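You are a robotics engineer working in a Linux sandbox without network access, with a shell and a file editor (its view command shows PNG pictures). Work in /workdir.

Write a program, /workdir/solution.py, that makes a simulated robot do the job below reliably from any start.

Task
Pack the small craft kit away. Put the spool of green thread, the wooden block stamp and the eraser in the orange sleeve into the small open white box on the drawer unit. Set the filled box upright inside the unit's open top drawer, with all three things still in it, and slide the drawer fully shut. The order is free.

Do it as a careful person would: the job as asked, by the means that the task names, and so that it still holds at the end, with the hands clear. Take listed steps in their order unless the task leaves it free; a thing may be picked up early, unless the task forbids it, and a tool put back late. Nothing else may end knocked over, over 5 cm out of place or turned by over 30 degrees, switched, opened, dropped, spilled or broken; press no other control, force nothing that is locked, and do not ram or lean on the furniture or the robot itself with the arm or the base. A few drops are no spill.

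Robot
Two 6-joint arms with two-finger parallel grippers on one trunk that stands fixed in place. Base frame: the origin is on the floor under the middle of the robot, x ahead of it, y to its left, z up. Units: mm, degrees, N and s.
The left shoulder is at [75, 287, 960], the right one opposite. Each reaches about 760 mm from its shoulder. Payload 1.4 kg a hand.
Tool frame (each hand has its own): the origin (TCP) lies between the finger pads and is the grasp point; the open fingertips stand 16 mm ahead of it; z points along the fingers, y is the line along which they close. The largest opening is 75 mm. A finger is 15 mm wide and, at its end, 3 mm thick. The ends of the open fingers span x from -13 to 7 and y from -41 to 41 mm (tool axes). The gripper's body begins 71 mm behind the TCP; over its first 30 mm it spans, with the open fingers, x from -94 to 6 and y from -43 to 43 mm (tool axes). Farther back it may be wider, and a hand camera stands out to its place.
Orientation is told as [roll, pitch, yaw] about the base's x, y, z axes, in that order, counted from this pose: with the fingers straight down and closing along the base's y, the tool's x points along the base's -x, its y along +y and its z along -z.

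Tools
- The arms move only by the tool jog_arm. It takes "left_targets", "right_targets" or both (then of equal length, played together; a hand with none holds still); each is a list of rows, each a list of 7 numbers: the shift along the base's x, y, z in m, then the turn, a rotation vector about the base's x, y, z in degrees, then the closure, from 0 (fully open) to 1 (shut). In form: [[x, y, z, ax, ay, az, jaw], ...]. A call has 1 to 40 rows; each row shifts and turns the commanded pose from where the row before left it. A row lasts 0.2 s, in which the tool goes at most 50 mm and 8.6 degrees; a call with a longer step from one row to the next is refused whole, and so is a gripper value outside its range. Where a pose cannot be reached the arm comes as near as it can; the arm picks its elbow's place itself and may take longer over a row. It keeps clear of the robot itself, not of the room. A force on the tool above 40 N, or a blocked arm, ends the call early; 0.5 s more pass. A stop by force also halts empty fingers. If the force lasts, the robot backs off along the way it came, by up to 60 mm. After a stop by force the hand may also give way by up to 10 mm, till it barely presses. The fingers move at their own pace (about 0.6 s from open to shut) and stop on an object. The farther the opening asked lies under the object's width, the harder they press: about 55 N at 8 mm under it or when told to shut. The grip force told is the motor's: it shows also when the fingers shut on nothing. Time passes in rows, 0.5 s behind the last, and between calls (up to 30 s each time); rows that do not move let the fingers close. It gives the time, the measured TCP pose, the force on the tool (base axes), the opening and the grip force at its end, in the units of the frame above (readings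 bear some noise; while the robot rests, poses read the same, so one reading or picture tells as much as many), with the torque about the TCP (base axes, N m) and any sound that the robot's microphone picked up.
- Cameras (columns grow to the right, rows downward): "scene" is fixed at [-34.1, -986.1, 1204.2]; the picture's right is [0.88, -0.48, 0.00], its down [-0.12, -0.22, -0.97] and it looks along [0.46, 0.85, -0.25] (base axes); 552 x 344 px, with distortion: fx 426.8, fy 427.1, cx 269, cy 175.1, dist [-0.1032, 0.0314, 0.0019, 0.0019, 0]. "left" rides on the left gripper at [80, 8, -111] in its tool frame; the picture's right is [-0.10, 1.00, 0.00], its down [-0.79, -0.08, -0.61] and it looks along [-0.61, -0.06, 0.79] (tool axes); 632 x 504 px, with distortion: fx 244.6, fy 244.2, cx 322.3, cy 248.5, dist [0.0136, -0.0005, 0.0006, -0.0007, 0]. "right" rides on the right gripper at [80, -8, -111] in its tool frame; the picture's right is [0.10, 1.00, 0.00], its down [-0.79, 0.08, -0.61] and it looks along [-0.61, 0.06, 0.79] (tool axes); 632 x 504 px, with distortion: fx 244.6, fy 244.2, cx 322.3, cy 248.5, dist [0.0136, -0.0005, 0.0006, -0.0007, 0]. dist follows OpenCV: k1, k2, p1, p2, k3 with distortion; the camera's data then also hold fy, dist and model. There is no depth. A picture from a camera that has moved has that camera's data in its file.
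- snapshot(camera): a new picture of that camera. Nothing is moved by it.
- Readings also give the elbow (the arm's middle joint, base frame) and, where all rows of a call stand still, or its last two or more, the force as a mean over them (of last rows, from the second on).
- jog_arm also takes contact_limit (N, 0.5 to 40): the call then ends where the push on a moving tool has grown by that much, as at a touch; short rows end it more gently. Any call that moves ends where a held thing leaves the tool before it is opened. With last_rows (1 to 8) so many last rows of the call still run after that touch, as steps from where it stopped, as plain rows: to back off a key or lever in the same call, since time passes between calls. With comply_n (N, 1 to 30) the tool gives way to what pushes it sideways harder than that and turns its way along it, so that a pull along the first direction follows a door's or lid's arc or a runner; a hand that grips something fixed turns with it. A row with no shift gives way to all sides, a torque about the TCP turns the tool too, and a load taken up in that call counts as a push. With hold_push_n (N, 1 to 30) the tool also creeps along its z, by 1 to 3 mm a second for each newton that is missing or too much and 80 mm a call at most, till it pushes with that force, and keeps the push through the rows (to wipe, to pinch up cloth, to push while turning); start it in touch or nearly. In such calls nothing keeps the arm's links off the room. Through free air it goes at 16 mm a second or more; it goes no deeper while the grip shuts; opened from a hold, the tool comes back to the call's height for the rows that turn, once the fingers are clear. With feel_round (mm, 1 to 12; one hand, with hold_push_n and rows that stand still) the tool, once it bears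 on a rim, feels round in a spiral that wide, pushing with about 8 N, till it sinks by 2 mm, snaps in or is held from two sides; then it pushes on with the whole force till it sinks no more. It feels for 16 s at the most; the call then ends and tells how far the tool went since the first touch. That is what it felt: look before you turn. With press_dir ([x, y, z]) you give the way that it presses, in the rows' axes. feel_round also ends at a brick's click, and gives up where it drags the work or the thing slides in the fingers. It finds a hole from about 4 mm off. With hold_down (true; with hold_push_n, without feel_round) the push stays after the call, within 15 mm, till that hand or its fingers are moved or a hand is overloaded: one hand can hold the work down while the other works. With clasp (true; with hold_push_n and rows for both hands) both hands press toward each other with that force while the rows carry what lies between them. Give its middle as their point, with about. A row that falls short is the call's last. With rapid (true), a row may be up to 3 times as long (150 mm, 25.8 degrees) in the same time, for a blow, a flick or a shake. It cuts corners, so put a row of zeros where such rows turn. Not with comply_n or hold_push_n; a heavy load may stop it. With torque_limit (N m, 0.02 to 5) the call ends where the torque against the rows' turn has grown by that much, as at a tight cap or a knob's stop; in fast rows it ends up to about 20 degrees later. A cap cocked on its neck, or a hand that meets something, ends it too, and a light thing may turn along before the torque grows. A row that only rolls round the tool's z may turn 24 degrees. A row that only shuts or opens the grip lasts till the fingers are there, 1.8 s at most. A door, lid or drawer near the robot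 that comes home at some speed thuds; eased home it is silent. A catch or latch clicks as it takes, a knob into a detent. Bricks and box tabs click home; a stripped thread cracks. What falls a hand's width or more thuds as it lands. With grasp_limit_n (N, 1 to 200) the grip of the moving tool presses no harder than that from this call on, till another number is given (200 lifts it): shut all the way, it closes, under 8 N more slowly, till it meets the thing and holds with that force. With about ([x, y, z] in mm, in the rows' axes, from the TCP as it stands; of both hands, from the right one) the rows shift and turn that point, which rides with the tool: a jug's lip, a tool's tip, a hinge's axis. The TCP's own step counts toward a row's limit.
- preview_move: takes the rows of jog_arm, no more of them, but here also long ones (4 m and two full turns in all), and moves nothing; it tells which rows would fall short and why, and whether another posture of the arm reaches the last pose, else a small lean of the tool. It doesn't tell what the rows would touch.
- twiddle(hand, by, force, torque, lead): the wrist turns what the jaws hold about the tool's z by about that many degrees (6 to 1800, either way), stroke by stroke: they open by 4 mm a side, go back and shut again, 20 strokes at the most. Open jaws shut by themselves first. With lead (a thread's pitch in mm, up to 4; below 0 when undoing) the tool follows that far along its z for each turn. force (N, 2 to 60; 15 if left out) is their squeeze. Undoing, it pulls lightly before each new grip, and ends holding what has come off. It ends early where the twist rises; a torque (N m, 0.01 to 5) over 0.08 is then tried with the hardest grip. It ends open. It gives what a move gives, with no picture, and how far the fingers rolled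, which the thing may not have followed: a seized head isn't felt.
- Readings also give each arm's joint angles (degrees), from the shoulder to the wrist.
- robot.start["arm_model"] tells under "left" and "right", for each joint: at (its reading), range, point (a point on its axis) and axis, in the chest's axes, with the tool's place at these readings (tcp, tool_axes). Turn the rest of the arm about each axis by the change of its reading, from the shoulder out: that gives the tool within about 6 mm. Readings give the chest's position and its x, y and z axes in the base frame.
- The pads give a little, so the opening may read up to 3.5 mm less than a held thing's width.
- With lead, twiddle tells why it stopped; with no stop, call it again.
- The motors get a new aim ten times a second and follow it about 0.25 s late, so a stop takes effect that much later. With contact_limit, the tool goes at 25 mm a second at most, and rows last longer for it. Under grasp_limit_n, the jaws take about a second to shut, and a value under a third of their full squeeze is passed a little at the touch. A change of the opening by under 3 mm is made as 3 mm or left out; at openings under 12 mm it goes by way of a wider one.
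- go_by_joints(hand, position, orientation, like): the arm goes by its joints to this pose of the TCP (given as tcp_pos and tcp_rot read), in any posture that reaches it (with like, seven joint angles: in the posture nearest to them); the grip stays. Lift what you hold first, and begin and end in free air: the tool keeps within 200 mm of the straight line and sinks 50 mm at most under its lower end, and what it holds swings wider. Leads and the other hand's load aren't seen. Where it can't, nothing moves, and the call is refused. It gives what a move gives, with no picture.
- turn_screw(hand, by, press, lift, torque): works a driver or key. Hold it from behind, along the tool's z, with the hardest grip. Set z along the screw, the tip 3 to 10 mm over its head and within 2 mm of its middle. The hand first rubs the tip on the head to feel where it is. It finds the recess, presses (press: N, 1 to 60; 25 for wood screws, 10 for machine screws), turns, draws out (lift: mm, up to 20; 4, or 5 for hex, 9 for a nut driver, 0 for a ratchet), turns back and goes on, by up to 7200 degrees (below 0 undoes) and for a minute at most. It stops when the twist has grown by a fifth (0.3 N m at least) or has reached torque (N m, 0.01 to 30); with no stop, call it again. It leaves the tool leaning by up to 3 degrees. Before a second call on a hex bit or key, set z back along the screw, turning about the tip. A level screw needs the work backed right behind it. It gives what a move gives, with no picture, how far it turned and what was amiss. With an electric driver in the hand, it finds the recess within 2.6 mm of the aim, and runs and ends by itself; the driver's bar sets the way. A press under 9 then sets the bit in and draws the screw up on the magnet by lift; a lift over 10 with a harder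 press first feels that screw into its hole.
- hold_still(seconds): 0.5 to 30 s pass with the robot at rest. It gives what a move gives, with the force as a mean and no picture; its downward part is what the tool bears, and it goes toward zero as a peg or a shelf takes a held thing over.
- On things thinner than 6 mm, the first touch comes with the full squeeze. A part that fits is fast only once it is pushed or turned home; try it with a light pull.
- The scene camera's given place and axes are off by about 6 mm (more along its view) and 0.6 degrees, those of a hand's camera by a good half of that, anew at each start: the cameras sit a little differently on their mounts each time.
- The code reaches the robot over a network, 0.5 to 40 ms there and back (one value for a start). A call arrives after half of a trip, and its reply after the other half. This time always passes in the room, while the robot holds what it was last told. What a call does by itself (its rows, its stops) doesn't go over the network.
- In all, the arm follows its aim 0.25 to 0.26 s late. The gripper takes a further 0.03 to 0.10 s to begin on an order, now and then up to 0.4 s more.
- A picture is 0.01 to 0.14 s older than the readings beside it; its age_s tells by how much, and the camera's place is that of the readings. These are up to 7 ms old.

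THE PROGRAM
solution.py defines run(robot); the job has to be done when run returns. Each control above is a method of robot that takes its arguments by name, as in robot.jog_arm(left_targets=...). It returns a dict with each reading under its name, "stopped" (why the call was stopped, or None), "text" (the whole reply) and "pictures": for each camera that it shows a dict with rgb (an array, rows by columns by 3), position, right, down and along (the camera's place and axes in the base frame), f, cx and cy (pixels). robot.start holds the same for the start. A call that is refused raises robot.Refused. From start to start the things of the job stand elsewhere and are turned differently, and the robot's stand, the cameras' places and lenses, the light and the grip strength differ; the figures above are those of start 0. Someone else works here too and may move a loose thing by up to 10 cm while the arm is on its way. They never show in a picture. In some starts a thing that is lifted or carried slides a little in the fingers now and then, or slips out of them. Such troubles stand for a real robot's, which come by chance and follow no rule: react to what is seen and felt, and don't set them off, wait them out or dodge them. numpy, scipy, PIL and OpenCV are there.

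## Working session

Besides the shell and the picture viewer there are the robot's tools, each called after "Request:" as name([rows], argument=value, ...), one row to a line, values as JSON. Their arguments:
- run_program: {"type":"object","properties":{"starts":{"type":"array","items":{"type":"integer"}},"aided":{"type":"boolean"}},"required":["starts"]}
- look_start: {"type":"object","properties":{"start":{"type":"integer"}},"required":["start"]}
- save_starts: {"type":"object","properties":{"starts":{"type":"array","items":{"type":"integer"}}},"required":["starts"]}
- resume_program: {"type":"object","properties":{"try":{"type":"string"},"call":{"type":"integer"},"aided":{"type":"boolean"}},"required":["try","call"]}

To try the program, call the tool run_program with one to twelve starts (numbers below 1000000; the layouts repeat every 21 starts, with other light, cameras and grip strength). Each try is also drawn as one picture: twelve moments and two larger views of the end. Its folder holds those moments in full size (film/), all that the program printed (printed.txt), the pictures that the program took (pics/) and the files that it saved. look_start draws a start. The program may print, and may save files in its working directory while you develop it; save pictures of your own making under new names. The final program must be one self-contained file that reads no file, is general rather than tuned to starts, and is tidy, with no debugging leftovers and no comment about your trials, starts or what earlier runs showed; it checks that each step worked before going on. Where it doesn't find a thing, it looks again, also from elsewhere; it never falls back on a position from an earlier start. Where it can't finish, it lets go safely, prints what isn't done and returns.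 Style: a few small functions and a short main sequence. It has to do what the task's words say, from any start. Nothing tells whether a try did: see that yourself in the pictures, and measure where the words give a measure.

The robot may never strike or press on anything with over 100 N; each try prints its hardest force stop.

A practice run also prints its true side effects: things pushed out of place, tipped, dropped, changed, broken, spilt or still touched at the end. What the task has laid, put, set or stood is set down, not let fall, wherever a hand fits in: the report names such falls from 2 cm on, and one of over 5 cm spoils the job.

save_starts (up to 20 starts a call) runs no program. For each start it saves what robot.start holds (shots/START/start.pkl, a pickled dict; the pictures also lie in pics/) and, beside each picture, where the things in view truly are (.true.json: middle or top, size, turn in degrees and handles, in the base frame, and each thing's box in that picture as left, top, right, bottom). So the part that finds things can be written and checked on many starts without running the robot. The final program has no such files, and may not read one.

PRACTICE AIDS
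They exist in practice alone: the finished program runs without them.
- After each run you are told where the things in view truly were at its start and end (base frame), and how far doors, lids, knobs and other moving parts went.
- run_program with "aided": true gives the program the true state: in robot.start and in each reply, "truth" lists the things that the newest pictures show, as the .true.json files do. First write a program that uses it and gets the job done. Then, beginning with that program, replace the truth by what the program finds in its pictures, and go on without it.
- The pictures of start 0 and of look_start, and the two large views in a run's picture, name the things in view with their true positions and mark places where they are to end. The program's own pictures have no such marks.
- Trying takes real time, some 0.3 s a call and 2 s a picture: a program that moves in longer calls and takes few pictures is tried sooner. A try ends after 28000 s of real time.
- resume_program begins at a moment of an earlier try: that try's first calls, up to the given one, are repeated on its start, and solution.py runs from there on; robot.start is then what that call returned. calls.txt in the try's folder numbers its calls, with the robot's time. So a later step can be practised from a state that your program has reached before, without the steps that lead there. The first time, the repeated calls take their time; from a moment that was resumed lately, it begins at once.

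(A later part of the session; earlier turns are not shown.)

```bash
cd /workdir && cat parts/p4_kit.py parts/p5_plan.py
```

```text
# ---------------------------------------------------------------- what is where

def pick_best(score, poses, doubt, reaches, count):
    """Climb from the best few poses that lie apart, and return the best result."""
    value = np.concatenate([score(poses[k:k + 3000], reaches[0]) for k in range(0, len(poses), 3000)])
    found = []
    while len(found) < count and np.isfinite(value.max()):
        start = poses[value.argmax()]
        found.append(climb(score, start, doubt, reaches, 150))
        apart = np.linalg.norm(poses[:, :3, 3] - start[:3, 3], axis=1) / doubt[0]
        value[apart + np.linalg.norm(poses[:, :3, 0] - start[:3, 0], axis=1) * 57 / doubt[5] < 4] = -np.inf
    return found[score(np.array(found), reaches[-1]).argmax()]


class Kit:
    """The unit, its drawer, the four things and the arms, kept up to date by pictures."""

    def __init__(self, robot):
        self.robot = robot
        self.unit, self.drawer = Body("unit", make_unit(), np.eye(4)), Body("drawer", make_drawer())
        flat, on_side = (0, 0, 0), (90, 0, 0)
        self.box = Body("box", make_box(), None, BLUISH, [flat])
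        self.stamp = Body("stamp", make_stamp(), None, WOOD, [flat, on_side, (180, 0, 0)])
        self.eraser = Body("eraser", make_eraser(), None, ORANGE, [flat, on_side])
        self.spool = Body("spool", make_spool(), None, GREEN, [flat, on_side])
        self.items = [self.stamp, self.eraser, self.spool]
        self.things = [self.box] + self.items
        self.arms, self.room, self.busy = [], [], None

    def find_unit(self, data):
        """Search the room ahead of the robot for the unit and its open drawer in the scene picture."""
        picture = Picture(data)
        unit, drawer = self.unit.shape, self.drawer.shape

        def score(poses, reach, stride=1):
            total = 0
            for shape, at in (unit, poses), (drawer, poses @ self.drawer.pose):
                match, seen, _ = picture.edge_match(shape.edges[::stride], at, picture.told, [], reach)
                total = total + (match - .15 * seen).sum(1)
            return total

        self.drawer.pose = level(-240)
        x, y, yaw = grid(np.arange(330, 720, 14), np.arange(-500, 550, 14), np.arange(-60, 61, 5))
        poses = level(x, y, TOP_HEIGHT, yaw)
        rough = np.concatenate([score(poses[k:k + 3000], 3.5, 6) for k in range(0, len(poses), 3000)])
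        pose = pick_best(score, poses[np.argsort(-rough)[:400]], (12, 12, 8, .4, .4, 3), (4, 3, 3, 2, 2, 1.5, 1.2, 1), 5)
        base = inverse(level(*pose[:2, 3], TOP_HEIGHT, bearing(pose[:3, 0])))
        self.arms = [Arm(self.robot, name, base) for name in ("left", "right")]
        self.room = [Body("robot", Shape(1, [(-200, -430, 0), (164, 430, 922)]), base),
                     Body("desk and wall", Shape(1, [(-300, -900, -780), (600, -215, -15)],
                                                 [(-300, -900, -780), (600, -275, 120)],
                                                 [(-400, 400, -780), (600, 900, 900)]), np.eye(4))]
        eye = inverse(pose) @ picture.told
        self.find_opening(picture, eye, np.arange(150, 340, 2))
        self.read_things(picture, eye, self.things)

    def find_opening(self, picture, eye, openings):
        poses = level(-openings)
        match, seen, _ = picture.edge_match(self.drawer.shape.edges, poses, eye, screens_of(self.drawer, [self.unit]), 1.5)
        across = self.drawer.shape.edges[:, 3] == 0
        value = (match - .3 * seen)[:, across].sum(1)
        if value.max() > 5:
            self.drawer.pose = poses[value.argmax()]
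        return value.max() > 5

    def placed(self, *without):
        return [b for b in [self.unit, self.drawer] + self.things if b.pose is not None and b not in without]

    def near_arm(self, body):
        place = np.zeros(2) if body.pose is None else body.pose[:2, 3]
        return min(self.arms, key=lambda arm: np.hypot(*(arm.foot[:2] - place)))

    def loose(self):
        return [item for item in self.items if item not in self.packed()]

    def with_contents(self, thing):
        return [thing] + (self.packed() if thing is self.box else [])

    def packed(self):
        return [item for item in self.items if item.inside is not None]

    def shift(self, thing, pose):
        """Believe a thing to be at a new pose, or None for unknown; what is in the box goes with it."""
        thing.pose, thing.inside = pose, None
        if thing is not self.box and pose is not None and self.box.pose is not None:
            inside = inverse(self.box.pose) @ pose
            if (abs(inside[:3, 3]) < (60, 45, 22)).all():
                inside[2, 3] = max(inside[2, 3], BOX_FLOOR - BOX_RIM / 2 + thing.height(inside) / 2)
                thing.inside = inside
        for item in self.packed():
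            item.pose = None if self.box.pose is None else self.box.pose @ item.inside

    def quality(self, picture, eye, thing, pose, screens):
        """How well edges and colours agree with a pose (0 to 1), and what share of it is in view."""
        match, seen, facing = picture.edge_match(thing.shape.edges, pose[None], eye, screens, 1.5)
        colour, shown, _ = picture.colour_match(thing.shape.spots, pose[None], eye, screens)
        edges, kinds = match.sum() / (seen.sum() + 3), thing.shape.spots[:, 6]
        parts = [colour[0, shown[0] & (kinds == kind)] for kind in (GREEN, ORANGE, WOOD)]
        colour = min([(part.sum() + 1) / (len(part) + 2) for part in parts if len(part) > 2], default=edges - .1)
        return edges, colour, seen.sum() / facing.sum()

    def search(self, picture, eye, thing, score):
        """Try the thing wherever its colour shows on the top, in the drawer or in the box."""
        floors = [(level(210), 210, 200), (self.drawer.pose @ level(200, 0, DRAWER_FLOOR), 180, 160)]
        if thing is not self.box and self.box.pose is not None:
            floors = [(self.box.pose @ level(z=z - 19.5), 56, 41) for z in (0, 12, 27)] + floors * (thing.inside is None)
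        rays, poses = picture.rays(thing.colour) @ eye[:3, :3].T, []
        for floor, length, width in floors:
            for rest in thing.rests:
                span = (floor[2, 3] + rest[2, 3] - eye[2, 3]) / rays[:, 2]
                points = moved(inverse(floor), (eye[:3, 3] + rays * span[:, None])[span > 0])
                points = points[(abs(points[:, :2]) < (length, width)).all(1)]
                if len(points) >= 3 and eye[2, 3] > floor[2, 3] + 2 * rest[2, 3] + 15:
                    count = min(40 * len(points), 1500 if rest is thing.rests[0] else 600)
                    x, y = (points[RNG.integers(len(points), size=count), :2] + RNG.normal(0, 4, (count, 2))).T
                    poses.append(floor @ level(x, y, 0, RNG.uniform(0, 360, count)) @ rest)
        if poses:
            spread = thing.size.max() / 9
            return pick_best(score, np.concatenate(poses), (spread, spread, 0, 0, 0, 15), (4, 3, 2, 2, 1.5, 1.5), 3)

    def read_thing(self, picture, eye, thing):
        """Check a thing where it is believed to be; unless it clearly is there, look for it."""
        screens = screens_of(thing, self.placed(*self.with_contents(thing)))
        pose, (edges, colour, share), thing.seen = thing.pose, (0, 0, 1), False

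        def score(poses, reach):
            usual = poses[:, 2, 2] > .9
            return picture.score(thing.shape, poses, eye, screens, reach) * np.where(usual, 1, .85)

        if pose is not None:
            _, first_colour, first_share = self.quality(picture, eye, thing, pose, screens)
            if first_share < .25:
                return
            pose = climb(score, pose, (4, 4, 0, 0, 0, 4), (4, 3, 2, 1.5, 1.5), 120)
            edges, colour, share = thing.report = self.quality(picture, eye, thing, pose, screens)
            thing.seen = min(edges, colour) > .42 and edges + colour > 1.05 and share > .25
        if min(edges, colour) < .6 and (share > .5 or not thing.seen):
            other = self.search(picture, eye, thing, score)
            if other is not None and (pose is None or np.diff(score(np.array([pose, other]), 1.5))[0] > 4):
                new_edges, new_colour, new_share = thing.report = self.quality(picture, eye, thing, other, screens)
                if min(new_edges, new_colour) > .52 and new_share > (.65 if thing is self.box else .45):
                    pose, thing.seen, thing.doubt = other, True, 8
        if thing.seen:
            if thing is not self.eraser and thing.pose is not None and pose[:3, 0] @ thing.pose[:3, 0] < 0:
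                pose = nudged(pose, (0, 0, 0, 0, 0, 180))
            self.shift(thing, pose)
        elif thing.pose is not None and first_share > .5 and max(first_colour, colour) < .3:
            self.shift(thing, None)

    def read_things(self, picture, eye, things):
        x, y = grid(np.arange(10, 420, 15), np.arange(-175, 176, 15))
        white = np.r_[np.c_[x, y, 0 * x], moved(self.drawer.pose, np.c_[x / 2 + 30, y * .8, 0 * x + DRAWER_FLOOR])]
        for blocks, pose in screens_of(self.room[0], self.placed()):
            white = white[~hidden(moved(inverse(pose), white)[None], (inverse(pose) @ eye)[None, :3, 3], blocks)[0]]
        picture.balance(moved(inverse(eye), white))
        for thing in things:
            self.read_thing(picture, eye, thing)

    def locate_hand(self, picture, arm, bodies):
        """The tool's pose at which the edges of the resting bodies fall on those of the picture."""
        tool, edges = arm.pose, []
        for body in bodies:
            seen = picture.view(body.shape.edges, body.pose[None], tool @ arm.mount, screens_of(body, bodies))[3]
            part = body.shape.edges[seen[0]][::1 if body.colour is None else 2]
            ways = (part[:, 3:12].reshape(-1, 3) @ body.pose[:3, :3].T).reshape(-1, 9)
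            edges.append(np.c_[moved(body.pose, part[:, :3]), ways, part[:, 12]])

        def score(tools, reach, chance=.3):
            match, seen, _ = picture.edge_match(np.concatenate(edges), inverse(tools @ arm.mount), np.eye(4), [], reach)
            return (match - chance * seen).sum(1)

        doubt = arm.doubt()
        tries = [climb(score, tool, doubt, (6, 5, 4, 3, 2, 2, 1.5, 1.5), 300) for _ in range(2)]
        if arm.sighted_at is None or score(np.array(tries), 1.5, .5).max() < 0:
            wide = [climb(score, tool, WIDE_DOUBT, (12, 10, 8, 6, 5, 4, 3, 3, 2, 2, 1.5, 1.5), 300) for _ in range(4)]
            if score(np.array(wide), 1.5).max() > score(np.array(tries), 1.5).max() + 10:
                tries, doubt = wide, WIDE_DOUBT
        return tries[score(np.array(tries), 1.5).argmax()], doubt

    def read_grip(self, picture, arm):
        """Find how the load lies in the fingers, and mask it out."""
        thing = arm.load
        screens = screens_of(thing, [])
        grip = climb(lambda poses, reach: picture.score(thing.shape, poses, arm.mount, screens, reach),
                     arm.grip, (4, 2, 4, 2.5, 7, 2.5), (6, 5, 4, 3, 2, 2, 1.5, 1.5, 1.2))
        edges, colour, share = thing.report = self.quality(picture, arm.mount, thing, grip, screens)
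        thing.seen = min(edges, colour) > .4
        if thing.seen:
            arm.grip = grip
        mask = np.zeros(picture.free.shape, np.uint8)
        picture.cover(mask, moved(inverse(arm.mount) @ arm.grip, thing.shape.edges[:, :3]))
        picture.free &= cv2.dilate(mask, np.ones((5, 5))) == 0

    def look(self, arm):
        """Take a picture with this hand, and put its pose and all that is in view right."""
        picture, carried = arm.snapshot(), []
        if arm.load is not None:
            carried = self.with_contents(arm.load)
            picture.balance(np.zeros((0, 3)))
            self.read_grip(picture, arm)
        priors = {body: body.pose for body in self.placed(*carried)}
        tool, doubt = self.locate_hand(picture, arm, [b for b in priors if b.colour is None or b.doubt < 8])
        if carried:
            self.shift(arm.load, tool @ arm.grip)
        resting = [thing for thing in self.things if thing not in carried]
        self.read_things(picture, tool @ arm.mount, resting)
        seen = [thing for thing in resting if thing.seen]
        bodies = [self.unit, self.drawer] + seen
        tool, _, self.drawer.pose, *poses = refine(
            picture, arm.mount, bodies, [tool] + [body.pose for body in bodies],
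            [arm.pose, self.unit.pose, self.drawer.pose] + [priors[t] if t.doubt < 8 and t in priors else t.pose for t in seen],
            [doubt, np.zeros(6), np.eye(6)[0]] + [t.doubt * np.array([1, 1, 0, 0, 0, 1]) for t in seen])
        arm.correct(tool)
        for thing, pose in zip(seen, poses):
            self.shift(thing, pose)
            thing.doubt = 2.5
        if carried:
            self.shift(arm.load, arm.pose @ arm.grip)
        return picture

# ---------------------------------------------------------------- planning

PINCH = np.array([-2, 0, 6])         # the middle of the pads, in the tool's frame
TIPS = np.array([(5, 0, 16), (-5, 0, 16), (7, 0, 13)])
ROOMY = 9                            # more clearance than this gains nothing
PUSH_START = 12                      # how far before the drawer's front a push begins
Grasp = namedtuple("Grasp", "value arm tool grip width gap")
Move = namedtuple("Move", "value clear grasp tool place")


def clearance(poses, balls, bodies, floor=-np.inf, sunk=ROOMY):
    """How far balls carried at these poses stay from the bodies. The floor counts as sunk."""
    out = np.full(len(poses), 50.)
    for body in bodies:
        local = np.float32(inverse(body.pose) @ poses)
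        points = local[:, :3, :3] @ np.float32(balls[:, :3].T) + local[:, :3, 3:]
        for low, high in body.shape.blocks:
            if body.pose[2, 2] > .99 and body.pose[2, 3] + high[2] < floor + 2:
                low, high = low - (0, 0, sunk), high - (0, 0, sunk)
            away = abs(points - np.float32((low + high) / 2)[:, None]) - np.float32((high - low) / 2)[:, None]
            out = np.minimum(out, (away.max(1) - np.float32(balls[:, 3])).min(1))
    return out


def padded(arm, gap):
    """The hand's balls, with more margin round the parts that are far from the fingertips."""
    balls = hand_balls(gap, arm.side)
    balls[:, 3] += 6 * (balls[:, 3] > 0)
    return balls


def reach_value(arm, poses):
    """Minus infinity where the arm cannot go to a pose and above it; else more for an easier pose."""
    slack = arm.slack(poses)
    keep = slack > 0
    slack[keep] = np.minimum(slack[keep], arm.slack(arm.raised(poses[keep], hand_balls(30, arm.side)[::3])) + 16)
    return np.where(slack > 0, .2 * np.minimum(slack, 15), -np.inf)


def holds(kit, thing):
    """Ways to pinch a thing: the middle of its upper edge, the closing direction, width and length."""
    top = thing.pose[:3, 3] + (0, 0, thing.height() / 2)
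    axes = np.argsort(abs(thing.pose[2, :3]))[:2]
    if thing is kit.spool and 2 not in axes:
        return [(top, angle, 28, 0) for angle in range(0, 180, 12)]
    ways = [(thing.pose[:3, k], thing.size[k], thing.size[other]) for k, other in zip(axes, axes[::-1])]
    if thing is kit.box:
        return [(top + s * way * (width / 2 - 1.5), bearing(way), 3, length) for way, width, length in ways for s in (1, -1)]
    return [(top, bearing(way), width, length) for way, width, length in ways]


def grasp_clearance(kit, arm, thing, tools, gap, ignore=()):
    balls = padded(arm, gap)
    clear = clearance(tools, balls, kit.placed(thing, *ignore) + kit.room, thing.bottom())
    return np.minimum(clear, clearance(tools, balls, [thing])) if thing is kit.box else clear


def grasps(kit, arm, thing, ignore=()):
    """A varied choice of good grasps. Fingers that close askew turn the thing square to them."""
    found = {}
    for top, closing, width, length in holds(kit, thing):
        span = max(length / 2 - 15, 0)
        skews = (0, 14, -14, 28, -28)[:1 if not length or width > 45 else 3 if thing is kit.box else 5]
        heading, tilt, offset, depth, skew = grid(closing + np.array([90, -90]), np.arange(-20, 66, 5),
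                                                  np.linspace(-span, span, 2 * int(span / 12 + .5) + 1), (15, 10), skews)
        pinch = top + level(yaw=heading)[:, :3, 0] * offset[:, None] - np.outer(depth, UP)
        tools = hand(heading + skew, tilt)
        tools[:, :3, 3] = pinch - tools[:, :3, :3] @ PINCH
        tools[:, 2, 3] += np.maximum(thing.bottom() + .5 - moved(tools, TIPS)[..., 2].min(1), 0)
        value = reach_value(arm, tools) - .07 * abs(offset) - .03 * abs(tilt - 25) + .3 * depth \
            - .16 * abs(skew) - .25 * max(width - 40, 0)
        keep = np.flatnonzero(np.isfinite(value))
        keep = keep[np.argsort(-value[keep])[:500]]
        for play in (28, 16):
            gaps = np.minimum(width + play + .8 * abs(skew), 75)
            for gap in np.unique(gaps[keep]):
                part = keep[gaps[keep] == gap]
                for k, clear in zip(part, grasp_clearance(kit, arm, thing, tools[part], gap, ignore)):
                    key = (round((heading[k] + skew[k]) % 360 / 24), tilt[k] // 10, np.sign(offset[k]), *np.round(top))
                    worth = value[k] + min(clear, ROOMY) + .06 * play - 18
                    if clear > 3 and (key not in found or worth > found[key].value):
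                        square = level(*pinch[k], skew[k]) @ level(*-pinch[k]) @ thing.pose
                        found[key] = Grasp(worth, arm, tools[k], inverse(tools[k]) @ square, width, gap)
    return sorted(found.values(), key=lambda grasp: -grasp.value)[:24]


def resting(thing):
    """The thing's present way of resting, as a pose over the origin with its length along x."""
    pose = squared(thing.pose)
    length = max(pose[:3, :3].T * thing.size[:, None], key=lambda way: np.hypot(*way[:2]))
    return level(z=thing.height(pose) / 2, yaw=-bearing(length)) @ rigid(pose[:3, :3], (0, 0, 0))


def spots(kit, thing, frame, xs, ys, turns, margin):
    """Poses of a thing on a grid of a level frame that keep a margin from all else, and how much more."""
    x, y, yaw = grid(xs, ys, turns)
    poses = frame @ level(x, y, 0, yaw) @ resting(thing)
    clear = clearance(poses, thing_balls(thing, np.eye(4)), kit.placed(*kit.with_contents(thing)), frame[2, 3], 100)
    return poses[clear > margin], clear[clear > margin] - margin


def in_box(kit, thing):
    """Places in the box, with their merits: on its floor, or else squarely on top of a flat item."""
    floor = kit.box.pose @ level(z=BOX_FLOOR - BOX_RIM / 2)
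    poses, clear = spots(kit, thing, floor, np.arange(-42, 43, 6), np.arange(-24, 25, 6), np.arange(0, 360, 15), 4)
    places = [(poses, np.minimum(clear - 4, 0) + .03 * abs((inverse(floor) @ poses)[:, 0, 3]))]
    for below in kit.packed():
        top = below.bottom() + below.height()
        if below not in (thing, kit.spool) and top + 2 * resting(thing)[2, 3] < kit.box.bottom() + BOX_RIM + 1:
            on = level(*below.pose[:2, 3], top, bearing(below.pose[:3, 0]))
            poses, clear = spots(kit, thing, on, (-4, 0, 4), (0,), np.arange(0, 360, 10), 4)
            places.append((poses, np.minimum(clear - 4, 0) - 1 - 3 * abs((inverse(on) @ poses)[:, 1, 0])))
    return [np.concatenate(part) for part in zip(*places)]


def in_drawer(kit, thing):
    xs, ys = np.arange(80, -kit.drawer.pose[0, 3] - 50, 12), np.arange(-90, 91, 15)
    poses, clear = spots(kit, thing, kit.drawer.pose @ level(z=DRAWER_FLOOR), xs, ys, np.arange(0, 360, 15), 12)
    return poses, .4 * np.minimum(clear - 20, 0)


def nearer(kit, thing):
    """Free places on the top, the better the nearer to the arms and the less in the way of other grasps."""
    edge = thing.size.max() / 2 + 8
    poses, clear = spots(kit, thing, np.eye(4), np.arange(edge, 230, 20), np.arange(edge - 195, 195 - edge, 20),
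                         np.arange(0, 360, 30), 12)
    arms = [kit.near_arm(t) for t in ([kit.box] if thing is not kit.box else kit.loose() or [thing])]
    ways = np.array([poses[:, :2, 3] - arm.foot[:2] for arm in arms])
    askew = abs(np.sin(np.radians(bearing(ways) - bearing(poses[:, :2, 0])))).mean(0) * (thing is not kit.spool)
    merit = .2 * np.minimum(clear - 25, 0) - .08 * np.maximum(np.linalg.norm(ways, axis=2).max(0) - 520, 0) - 4 * askew
    for item in kit.loose() if thing is kit.box else ():
        choice = [g for arm in kit.arms for g in grasps(kit, arm, item, [thing])[:12]]
        if choice:
            merit += np.max([np.where(room_beside(thing, poses, g.tool, padded(g.arm, g.gap)) > 8, g.value, -25)
                             for g in choice], 0)
    return poses, merit


def room_beside(thing, poses, tool, balls):
    """The clearance between balls at a tool's pose and a thing, at each of its poses."""
    solid = Body(thing.name, Shape(1, [-thing.size / 2, thing.size / 2]), np.eye(4))
    return clearance(inverse(poses) @ tool, balls[balls[:, :3] @ tool[2, :3] + tool[2, 3] - balls[:, 3] < 65], [solid])


def placings(kit, thing, grasp, poses, merit, most=200):
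    """The moves that set a thing down at these places when it is held by this grasp."""
    tools = poses @ inverse(grasp.grip)
    merit = merit + reach_value(grasp.arm, tools) + grasp.value - ROOMY - 3
    keep = np.argsort(-merit - RNG.uniform(0, 6, len(merit)))[:min(most, np.isfinite(merit).sum())]
    floors, moves = np.round(poses[keep, 2, 3] - thing.height(poses[keep]) / 2), []
    others, balls = kit.placed(*kit.with_contents(thing)) + kit.room, padded(grasp.arm, grasp.width + 6)
    for floor in np.unique(floors):
        part = keep[floors == floor]
        for short in (0, 8) if floor == round(kit.box.bottom() + BOX_FLOOR) else (0,):
            lifted = level(z=short) @ tools[part]
            moves += [Move(merit[k] + min(clear, ROOMY) - .5 * short, clear, grasp, tool, poses[k])
                      for k, tool, clear in zip(part, lifted, clearance(lifted, balls, others, floor)) if clear > 2]
    return moves


def all_moves(kit, thing, where):
    """The ways to take a thing to one of the places, the best first and one for each place."""
    choice, best = [g for arm in kit.arms for g in grasps(kit, arm, thing)], {}
    places = where(kit, thing) if choice else None
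    for move in (m for grasp in choice for m in placings(kit, thing, grasp, *places)):
        key = (*np.round(move.place[:3, 3]), round(bearing(move.tool[:3, 1]) / 20))
        if key not in best or move.value > best[key].value:
            best[key] = move
    return sorted(best.values(), key=lambda move: -move.value)


def next_packing(kit, moves):
    """Of all items' moves into the box, the one that also leaves the best moves for the others."""
    best, best_value = (None, None), -np.inf
    for item in [item for item in moves if moves[item]]:
        firsts = moves[item][:400]
        poses, value = np.array([m.place for m in firsts]), np.array([m.value for m in firsts])
        for other in [other for other in moves if other is not item]:
            stacked = -3 if (item, other) == (kit.stamp, kit.eraser) else -6 if other is kit.eraser and kit.stamp not in kit.packed() else -25
            after = np.full(len(poses), min(stacked + moves[other][0].grasp.value, -1) if moves[other] else -25.)
            for later in moves[other][:60] + moves[other][60::max(len(moves[other]) // 90, 1)]:
                balls = np.r_[padded(later.grasp.arm, later.grasp.width + 6), thing_balls(other, later.grasp.grip)]
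                clear = room_beside(item, poses, later.tool, balls)
                after = np.maximum(after, np.where(clear > 3, later.value + np.minimum(clear - min(later.clear, ROOMY), 0), -25))
            value += after
        if value.max() > best_value:
            best, best_value = (item, firsts[value.argmax()]), value.max()
    return *best, best_value


def view_of(kit, arm, point, distance, steep=20):
    """A tool pose from which the hand's camera sees a point well; None if the arm has none."""
    turn, tilt, far = grid(np.arange(-45, 46, 15), np.arange(-5, 56, 5), distance * np.array([.85, 1, 1.15]))
    poses = hand(bearing(point - arm.foot) + turn, tilt)
    sights = (80, 0, -111) + far[:, None] * np.array([-.2, 0, .98])
    poses[:, :3, 3] = point - (poses[:, :3, :3] @ sights[..., None])[..., 0]
    poses = arm.raised(poses)
    value = reach_value(arm, poses) - .15 * abs(tilt - steep) - .05 * abs(turn) - .02 * abs(far - distance)
    value[clearance(poses, padded(arm, 75), kit.placed() + kit.room) < 10] = -np.inf
    return poses[value.argmax()] if np.isfinite(value.max()) else None


def best_push(kit):
    """An arm, a pose of its shut fingers at the drawer's front, and how far it can push from there."""
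    front, best, best_value = kit.drawer.pose[0, 3], None, -np.inf
    heading, tilt, roll, y = grid(np.arange(-90, 91, 10), np.arange(-20, 66, 7), (0, 45, -45, 90, -90), np.arange(-140, 141, 35))
    poses = hand(heading, tilt, roll=roll)
    poses[:, :3, 3] = np.c_[0 * y + front, y, 0 * y - 40] - poses[:, :3, :3] @ (0, 0, 16)
    tips = moved(poses, np.r_[finger_points(0, 1), finger_points(0, -1)])
    poses[:, 0, 3] -= np.where(tips[..., 2] < -15, tips[..., 0], -np.inf).max(1) - front
    for arm in kit.arms:
        balls, start = hand_balls(0, arm.side), level(-PUSH_START) @ poses
        value = reach_value(arm, start) - .01 * abs(y) - .01 * np.hypot(*arm.foot[:2]) - .01 * abs(roll) + 4 * poses[:, 0, 2]
        keep, upper = np.flatnonzero(np.isfinite(value)), balls[balls[:, 2] < 0]
        keep = keep[clearance(start[keep], balls, [kit.unit, kit.drawer] + kit.room) > 6]
        keep = keep[clearance(poses[keep], upper, [kit.drawer]) > 2]
        for way in np.linspace(0, -front, 7)[1:]:
            ends = level(way) @ poses[keep]
            clear = clearance(ends, upper, [kit.unit] + kit.room)
            good = (clear > 4) & (arm.slack(level(15) @ ends) > 0)
            keep, worth = keep[good], (way + 100 * (way == -front) + value[keep] + .5 * np.minimum(clear, 12))[good]
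            if len(keep) and worth.max() > best_value:
                best, best_value = (arm, poses[keep[worth.argmax()]], way), worth.max()
    return best
```

```bash
cd /workdir && cat parts/p6_task.py debug.py build.py ed.py lg.sh m.py rp.py
```

```text
# ---------------------------------------------------------------- handling

def take_turn(kit, arm):
    """Move the other arm out of the way, and let this one get its bearings before its first task."""
    for other in kit.arms:
        if other is not arm:
            other.park()
    kit.busy = arm
    if arm.sighted_at is None:
        arm.travel(view_of(kit, arm, np.array([130, 0, 0]), 400, 38), 15)
        kit.look(arm)


def look_at(kit, point, distance, steep):
    for arm in kit.busy, *kit.arms:
        pose = view_of(kit, arm, np.array(point), distance, steep)
        if pose is not None:
            take_turn(kit, arm)
            arm.rise()
            arm.open(75)
            arm.travel(pose, 15)
            kit.look(arm)
            return


def find_things(kit):
    """Look from one side after another until every thing is found."""
    views = [((130, 0, 0), 330, 38), ((200, 110, 0), 260, 40), ((200, -110, 0), 260, 40), ((60, 120, 0), 240, 25),
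             ((60, -120, 0), 240, 25), ((-110, 0, DRAWER_FLOOR), 330, 5), ((300, 0, 0), 300, 50)]
    if kit.box.pose is not None:
        views.insert(1, (kit.box.pose[:3, 3], 230, 0))
    for view in views:
        if any(thing.pose is None for thing in kit.things):
            look_at(kit, *view)
    missing = [thing.name for thing in kit.things if thing.pose is None]
    if missing:
        raise Trouble("not found: " + ", ".join(missing))


def home_in(kit, arm, aim, short):
    """Take the hand down to the pose that aim tells, which is asked again after each look."""
    pose = aim()
    for _ in range(5):
        arm.travel(pose)
        for stop in (short, 0):
            kit.look(arm)
            pose, last = aim(), pose
            if np.linalg.norm((pose - last)[:3, 3]) + 40 * np.linalg.norm((pose - last)[:3, 1]) > 16:
                break
            if arm.pose[2, 3] > pose[2, 3] + short + 20:
                arm.settle(arm.raised(pose), 3, 2)
            arm.lower(level(z=stop) @ pose)
        else:
            return
    raise Trouble("the hand's aim keeps changing")


def drift(kit, thing, before):
    """The shift and turn of a thing from where it was seen before, which have to be small."""
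    if thing.pose is None:
        raise Trouble(f"the {thing.name} is not where it was")
    turn = bearing((thing.pose @ inverse(before))[:3, 0])
    if thing is kit.spool and abs(thing.pose[2, 2]) > .7:
        turn = 0
    if np.linalg.norm((thing.pose - before)[:3, 3]) > 12 or abs(turn) > 12 or abs(thing.height() - thing.height(before)) > 3:
        raise Trouble(f"the {thing.name} lies elsewhere now")
    return level(*thing.pose[:3, 3], turn) @ level(*-before[:3, 3])


def pick_up(kit, thing, grasp):
    arm, before = grasp.arm, thing.pose
    take_turn(kit, arm)
    arm.rise()
    arm.open(grasp.gap)
    home_in(kit, arm, lambda: drift(kit, thing, before) @ grasp.tool, 0)
    held = drift(kit, thing, before) @ grasp.tool @ grasp.grip
    arm.open(0)
    if not .4 * grasp.width < arm.gap < grasp.width + 5:
        arm.open(grasp.gap)
        raise Trouble(f"the fingers missed the {thing.name}")
    arm.load, arm.grip, arm.taken_at = thing, inverse(arm.pose) @ held, arm.pose
    arm.rise()


def release(kit, arm, room):
    kit.shift(arm.load, squared(arm.pose @ arm.grip))
    arm.load = None
    arm.open(arm.gap + 2 * np.clip(room, 4.5, 14))
    arm.rise()


def set_down(kit, thing, move, where):
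    """Keep as near to the planned move as the grip and the places allow when they are seen afresh."""
    arm, frame = move.grasp.arm, kit.box if where is in_box else kit.unit
    planned, moves = inverse(frame.pose) @ move.tool, [move]

    def aim():
        if arm.gap < EMPTY or frame.pose is None:
            raise Trouble(f"the {thing.name} or its place is gone")
        grasp = move.grasp._replace(grip=inverse(arm.pose) @ squared(arm.pose @ arm.grip))
        poses, merit = where(kit, thing)
        off = np.linalg.norm((poses @ inverse(grasp.grip) - frame.pose @ planned)[:, :3], axis=1)
        moves[:] = placings(kit, thing, grasp, poses, merit - off @ (0, 10, 0, .25), 400)
        if not moves:
            raise Trouble(f"no room for the {thing.name}")
        moves.sort(key=lambda other: -other.value)
        return moves[0].tool

    home_in(kit, arm, aim, 12)
    release(kit, arm, moves[0].clear + 1)
    kit.shift(thing, moves[0].place)
    thing.doubt = 4
    kit.look(arm)


def carry(kit, thing, move, where):
    pick_up(kit, thing, move.grasp)
    set_down(kit, thing, move, where)


def let_go(kit):
    """Put back what a hand still holds, forget where a lost thing was, and raise the hands."""
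    for arm in kit.arms:
        if arm.load is not None:
            thing = arm.load
            arm.rest()
            lost = arm.gap < EMPTY
            if not lost:
                try:
                    arm.travel(arm.taken_at)
                    kit.look(arm)
                    arm.lower(arm.taken_at)
                except Trouble as trouble:
                    print("In putting back:", trouble)
                    lost = True
            release(kit, arm, 8)
            if lost:
                kit.shift(thing, None)
        arm.rise()


# ---------------------------------------------------------------- the job

def bring_nearer(kit, thing):
    moves = all_moves(kit, thing, nearer)
    if moves and np.linalg.norm((moves[0].place - thing.pose)[:3]) > 25:
        carry(kit, thing, moves[0], nearer)
        return True
    return False


def pack_one(kit, fetched):
    """Put one more item in the box, or else bring the box or an item to where that is easier."""
    moves = {item: all_moves(kit, item, in_box) for item in kit.loose()}
    item, move, value = next_packing(kit, moves)
    if value < -6 * len(moves) - 2:
        for thing in [kit.box] + [i for i in moves if not moves[i] or moves[i][0].value < -8]:
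            if thing not in fetched and bring_nearer(kit, thing):
                fetched.append(thing)
                return
    if item is not None:
        carry(kit, item, move, in_box)
    fetched.clear()
    if item is None:
        raise Trouble("no way to pack the " + ", ".join(i.name for i in moves))


def stow_box(kit):
    moves = all_moves(kit, kit.box, in_drawer)
    if moves:
        carry(kit, kit.box, moves[0], in_drawer)
    elif not bring_nearer(kit, kit.box):
        raise Trouble("no way to carry the box")


def pack(kit, fetched):
    """One step toward a filled box in the drawer. Tells whether that is reached."""
    take_turn(kit, kit.busy or kit.near_arm(kit.box))
    find_things(kit)
    if not kit.loose():
        look_at(kit, kit.box.pose[:3, 3], 230, 0)
        find_things(kit)
    if kit.loose():
        pack_one(kit, fetched)
    elif kit.box.bottom() > DRAWER_FLOOR + 10:
        stow_box(kit)
    else:
        return True
    return False


def shut_drawer(kit):
    push = best_push(kit)
    if push is None:
        raise Trouble("no way to push the drawer")
    arm, pose, way = push
    take_turn(kit, arm)
    arm.open(0)
    arm.travel(level(-PUSH_START) @ pose)
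    kit.look(arm)
    arm.travel(level(-PUSH_START) @ pose, 2)
    arm.lower(level(-PUSH_START) @ pose)
    arm.follow([level(x) @ pose for x in np.arange(0, way - 15, 20)], 12)
    arm.follow([level(way + 12) @ pose], 4, contact_limit=15)
    kit.drawer.pose = level(min(kit.drawer.pose[0, 3] + (arm.pose - pose)[0, 3], 0))
    for thing in kit.things:
        thing.pose = None
    kit.things = []
    arm.go([level(-25) @ arm.pose], 15)
    arm.rise()
    return kit.drawer.pose[0, 3] > -5


def persist(kit, step, tries, *args):
    """Repeat a step until it tells that its aim is reached, starting afresh after any trouble."""
    for _ in range(tries):
        try:
            if step(kit, *args):
                return
        except Trouble as trouble:
            print("Starting afresh:", trouble)
            let_go(kit)
    raise Trouble("too many attempts")


def run(robot):
    kit = Kit(robot)
    kit.find_unit(robot.start["pictures"]["scene"])
    persist(kit, pack, 16, [])
    persist(kit, shut_drawer, 4)
    for arm in kit.arms:
        arm.park()

# ---- dev logging
import time as _time, pickle as _pickle, traceback as _tb
np.set_printoptions(precision=1, suppress=True, linewidth=200)
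_N = {'spool': 'thread spool', 'box': 'storage box', 'stamp': 'wood block stamp', 'eraser': 'eraser'}
_D = dict(n=0, truth={}, U=None, t=0, t0=_time.time(), looks=[])
_logf = open('log.txt', 'w')
def _log(*a):
    print(f'[{_D["t"]:5.0f}|{_time.time()-_D["t0"]:4.0f}]', *a, file=_logf, flush=True)
def _tl(T): return f'({T[0,3]:.0f},{T[1,3]:.0f},{T[2,3]:.0f} t{np.degrees(np.arccos(np.clip(-T[2,2],-1,1))):.0f} h{bearing(T[:3,2]-T[:3,0]):.0f})'
def _note(r):
    _D['t'] = r.get('time_s', _D['t'])
    if r.get('truth'):
        tr = r['truth']; tr = tr['things'] if isinstance(tr, dict) and 'things' in tr else tr
        _D['truth'] = {t['name']: t for t in tr} if isinstance(tr, list) else tr
        t = _D['truth'].get('top craft drawer unit drawer inside')
        if _D['U'] is None and t: _D['U'] = level(t['top'][0], t['top'][1], 780, t['yaw'] + 90) @ level(40)
class _Rob:
    def __init__(s, r): s.r = r; s.start = r.start; s.Refused = r.Refused; s.n = 0; _note(r.start)
    def __getattr__(s, k):
        def f(**kw):
            r = getattr(s.r, k)(**kw); _note(r); s.n += 1
            if k == 'jog_arm':
                a = 'left' if 'left_targets' in kw else 'right'; rows = np.array(kw[a + '_targets'])
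                _log(f'  #{s.n} jog {a[0]} n{len(rows)} d{rows[:,:3].sum(0)*1000} r{np.linalg.norm(rows[:,3:6].sum(0)):.0f} -> {np.array(r[a+"_tcp_pos"])} F{np.array(r[a+"_contact_force"])} gap {r[a+"_finger_gap"]}', r['stopped'] or '', *[l for l in r['text'].split('\n') if 'sound' in l.lower() or 'heard' in l.lower()])
            return r
        return f
def _draw(pic, eye, bodies, k=1):
    im = np.ascontiguousarray(pic.data['rgb'][..., ::-1]).copy()
    for b in bodies:
        if b.pose is None: continue
        free = pic.free; pic.free = np.ones_like(free)
        P, _, _, seen, _ = pic.view(b.shape.edges, b.pose[None], eye, screens_of(b, [o for o in bodies if o.pose is not None])); pic.free = free
        for x, y in zip(*pic.pixels(P[seen])): cv2.circle(im, (int(round(x)), int(round(y))), 1, (0, 0, 255) if b.seen or b.colour is None else (255, 0, 0), -1)
    return im
def _state(kit):
    return dict(extra={b.name: (b.doubt, b.inside) for b in kit.things}, bodies={b.name: (None if b.pose is None else b.pose.copy()) for b in [kit.unit, kit.drawer] + kit.things}, base=kit.arms[0].base,
                arms={a.name: {k: (v.name if isinstance(v, Body) else v) for k, v in a.__dict__.items() if k != 'robot'} for a in kit.arms})
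def _beliefs(kit):
    out = []
    for b in kit.things:
        s = b.name[:3] + ('+' if b.seen else '-')
        if hasattr(b, 'report'): s += '[%.0f %.0f %.0f]' % tuple(np.array(b.report) * 10); del b.report
        if b.pose is not None:
            s += '(%.0f,%.0f,%.0f y%.0f%s)' % (*b.pose[:3, 3], bearing(b.pose[:3, 0]) % 180, '' if b.pose[2, 2] > .99 else ' L%.0f' % np.degrees(np.arccos(np.clip(b.pose[2, 2], -1, 1))))
            t = _D['truth'].get(_N[b.name])
            if t and _D['U'] is not None and 'centre' in t:
                T = inverse(_D['U']) @ level(*t['centre'], t.get('yaw', 0))
                s += 'e(%.0f,%.0f,%.0f y%.0f)' % (*(b.pose - T)[:3, 3], 0 if b is kit.spool else (bearing(b.pose[:3, 0]) - bearing(T[:3, 0]) + 90) % 180 - 90)
        out.append(s)
    return ' '.join(out) + ' dr%.0f' % kit.drawer.pose[0, 3]
_look = Kit.look
def _look2(kit, arm):
    before, st = arm.pose, _state(kit)
    pic = _look(kit, arm); _D['n'] += 1
    _log(f'LOOK {_D["n"]} {arm.name[0]} {_tl(arm.pose)} corr{step_between(before, arm.pose)}', _beliefs(kit))
    im = _draw(pic, arm.pose @ arm.mount, [kit.unit, kit.drawer] + kit.things)[::-1, ::-1].copy()
    cv2.putText(im, str(_D['n']), (5, 25), 0, .9, (0, 255, 255), 2); cv2.imwrite(f'look{_D["n"]:02d}.jpg', im)
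    _pickle.dump(dict(data=pic.data, state=st, arm=arm.name, truth=_D['truth'], U=_D['U'], after=_state(kit)), open(f'look{_D["n"]:02d}.pkl', 'wb'))
    return pic
Kit.look = _look2
_carry = carry
def carry(kit, thing, move, where):
    g = move.grasp
    _log(f'CARRY {thing.name} {where.__name__} {g.arm.name} from {_tl(g.tool)} w{g.width:.0f} gap{g.gap:.0f} g{g.value:.0f} to {_tl(move.tool)} v{move.value:.0f} c{move.clear:.0f}')
    return _carry(kit, thing, move, where)
def print(*a, _p=print, **k):
    if 'file' not in k: _log('PRINT', *a)
    _p(*a, **k)
_lower = Arm.lower
def _lower2(arm, pose, *a, **k):
    try: return _lower(arm, pose, *a, **k)
    finally: _log(f' lower to {_tl(pose)} left {step_between(arm.pose, pose)}')
Arm.lower = _lower2
_run = run
def run(robot):
    try: _run(_Rob(robot))
    except Exception:
        _log(_tb.format_exc()); raise
    finally: _log('END')
import glob,sys
core=''.join(open(f).read() for f in sorted(glob.glob('/workdir/parts/p*.py')))
open('/workdir/core.py','w').write(core)
if len(sys.argv)>1:
    open('/workdir/solution.py','w').write(core+''.join('\n'+open(f).read() for f in sys.argv[1:] if f!='final'))
def sub(f,a,b,n=1):
    f='/workdir/parts/'+{1:'p1_shapes',2:'p2_vision',3:'p3_arm',4:'p4_kit',5:'p5_plan',6:'p6_task'}[f]+'.py'
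    s=open(f).read(); assert a in s,(f,a); open(f,'w').write(s.replace(a,b,n))
#!/bin/bash
grep -v ' jog ' /workdir/runs/$(printf %03d $1)_start$2/log.txt | sed -e 's/corr\[\([^]]*\)\]/c[\1]/; s/  */ /g' | cut -c1-${3:-260}
import sys,glob,cv2,numpy as np
d=f"/workdir/runs/{int(sys.argv[1]):03d}_start{sys.argv[2]}"
ims=[cv2.imread(f'{d}/look{int(n):02d}.jpg') for n in sys.argv[3:]]
c=2 if len(ims)<=4 else 3
while len(ims)%c: ims.append(ims[0]*0)
im=np.vstack([np.hstack(ims[i:i+c]) for i in range(0,len(ims),c)])
if c==3: im=cv2.resize(im,None,fx=.75,fy=.75,interpolation=cv2.INTER_AREA)
cv2.imwrite('/workdir/viz/a.png',im)
from dv import *
class R: pass
def load(f,after=False):
    d=pickle.load(open(f,'rb')); st=d['after' if after else 'state']
    r=R(); r.start=start(0); r.snapshot=lambda camera:{'pictures':{camera:d['data']}}
    k=Kit(r); base=st['base']; k.arms=[Arm(r,n,base) for n in('left','right')]
    k.room=[Body("robot", Shape(1, [(-200, -430, 0), (164, 430, 922)]), base),Body("desk and wall", Shape(1, [(-300, -900, -780), (600, -215, -15)],[(-300, -900, -780), (600, -275, 120)],[(-400, 400, -780), (600, 900, 900)]), np.eye(4))]
    for n,p in st['bodies'].items(): getattr(k,n).pose=p
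    for b in k.things:
        if 'extra' in st: b.doubt,b.inside=st['extra'][b.name]
        else: k.shift(b,b.pose); b.doubt=2.5
    for a in k.arms:
        a.__dict__.update(st['arms'][a.name])
        if 'sighted' in st['arms'][a.name]: a.sighted_at=level(z=100)@a.reading if a.sighted else None
        if a.load: a.load=getattr(k,a.load)
    for a in k.arms: a.rest=lambda:None
    arm=[a for a in k.arms if a.name==d['arm']][0]; k.busy=arm
    if not after and arm.mount is None: pass
    return k,arm,d
def tpose(d,n):
    t=d['truth'].get(NAMES[n])
    return None if not t or d['U'] is None else inverse(d['U'])@level(*t['centre'],t['yaw'])
def lk(run,s,n): return f'runs/{run:03d}_start{s}/look{n:02d}.pkl'

def beliefs(k,d):
    out=[]
    for b in k.things:
        s=b.name[:3]+('+' if b.seen else '-')
        if hasattr(b,'report'): s+='[%.0f %.0f %.0f]'%tuple(np.array(b.report)*10); del b.report
        T=tpose(d,b.name)
        if b.pose is None: s+='None'
        elif T is not None: s+='e(%.0f,%.0f,%.0f y%.0f%s)'%(*(b.pose-T)[:3,3],0 if b is k.spool else (yaw_of(b.pose)-yaw_of(T)+90)%180-90,'' if b.pose[2,2]>.99 else ' L%.0f'%np.degrees(np.arccos(b.pose[2,2])))
        out.append(s)
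    return ' '.join(out)
def replay(f,draw=False):
    k,arm,d=load(f); before=arm.pose; t=time.time(); pic=k.look(arm)
    print(f[5:-4],'%.1fs'%(time.time()-t),np.round(step_between(before,arm.pose),1),beliefs(k,d),'dr%.0f'%k.drawer.pose[0,3],flush=True)
    return show(pic,arm.pose@arm.mount,k.placed())[::-1,::-1] if draw else None
if __name__=='__main__':
    import sys
    ims=[replay(lk(int(sys.argv[1]),sys.argv[2],int(n)),True) for n in sys.argv[3:]]
    c=2 if len(ims)<=4 else 3
    while len(ims)%c: ims.append(ims[0]*0)
    im=np.vstack([np.hstack(ims[i:i+c]) for i in range(0,len(ims),c)])
    cv2.imwrite('viz/a.png',im if c==2 else cv2.resize(im,None,fx=.75,fy=.75,interpolation=cv2.INTER_AREA))
```

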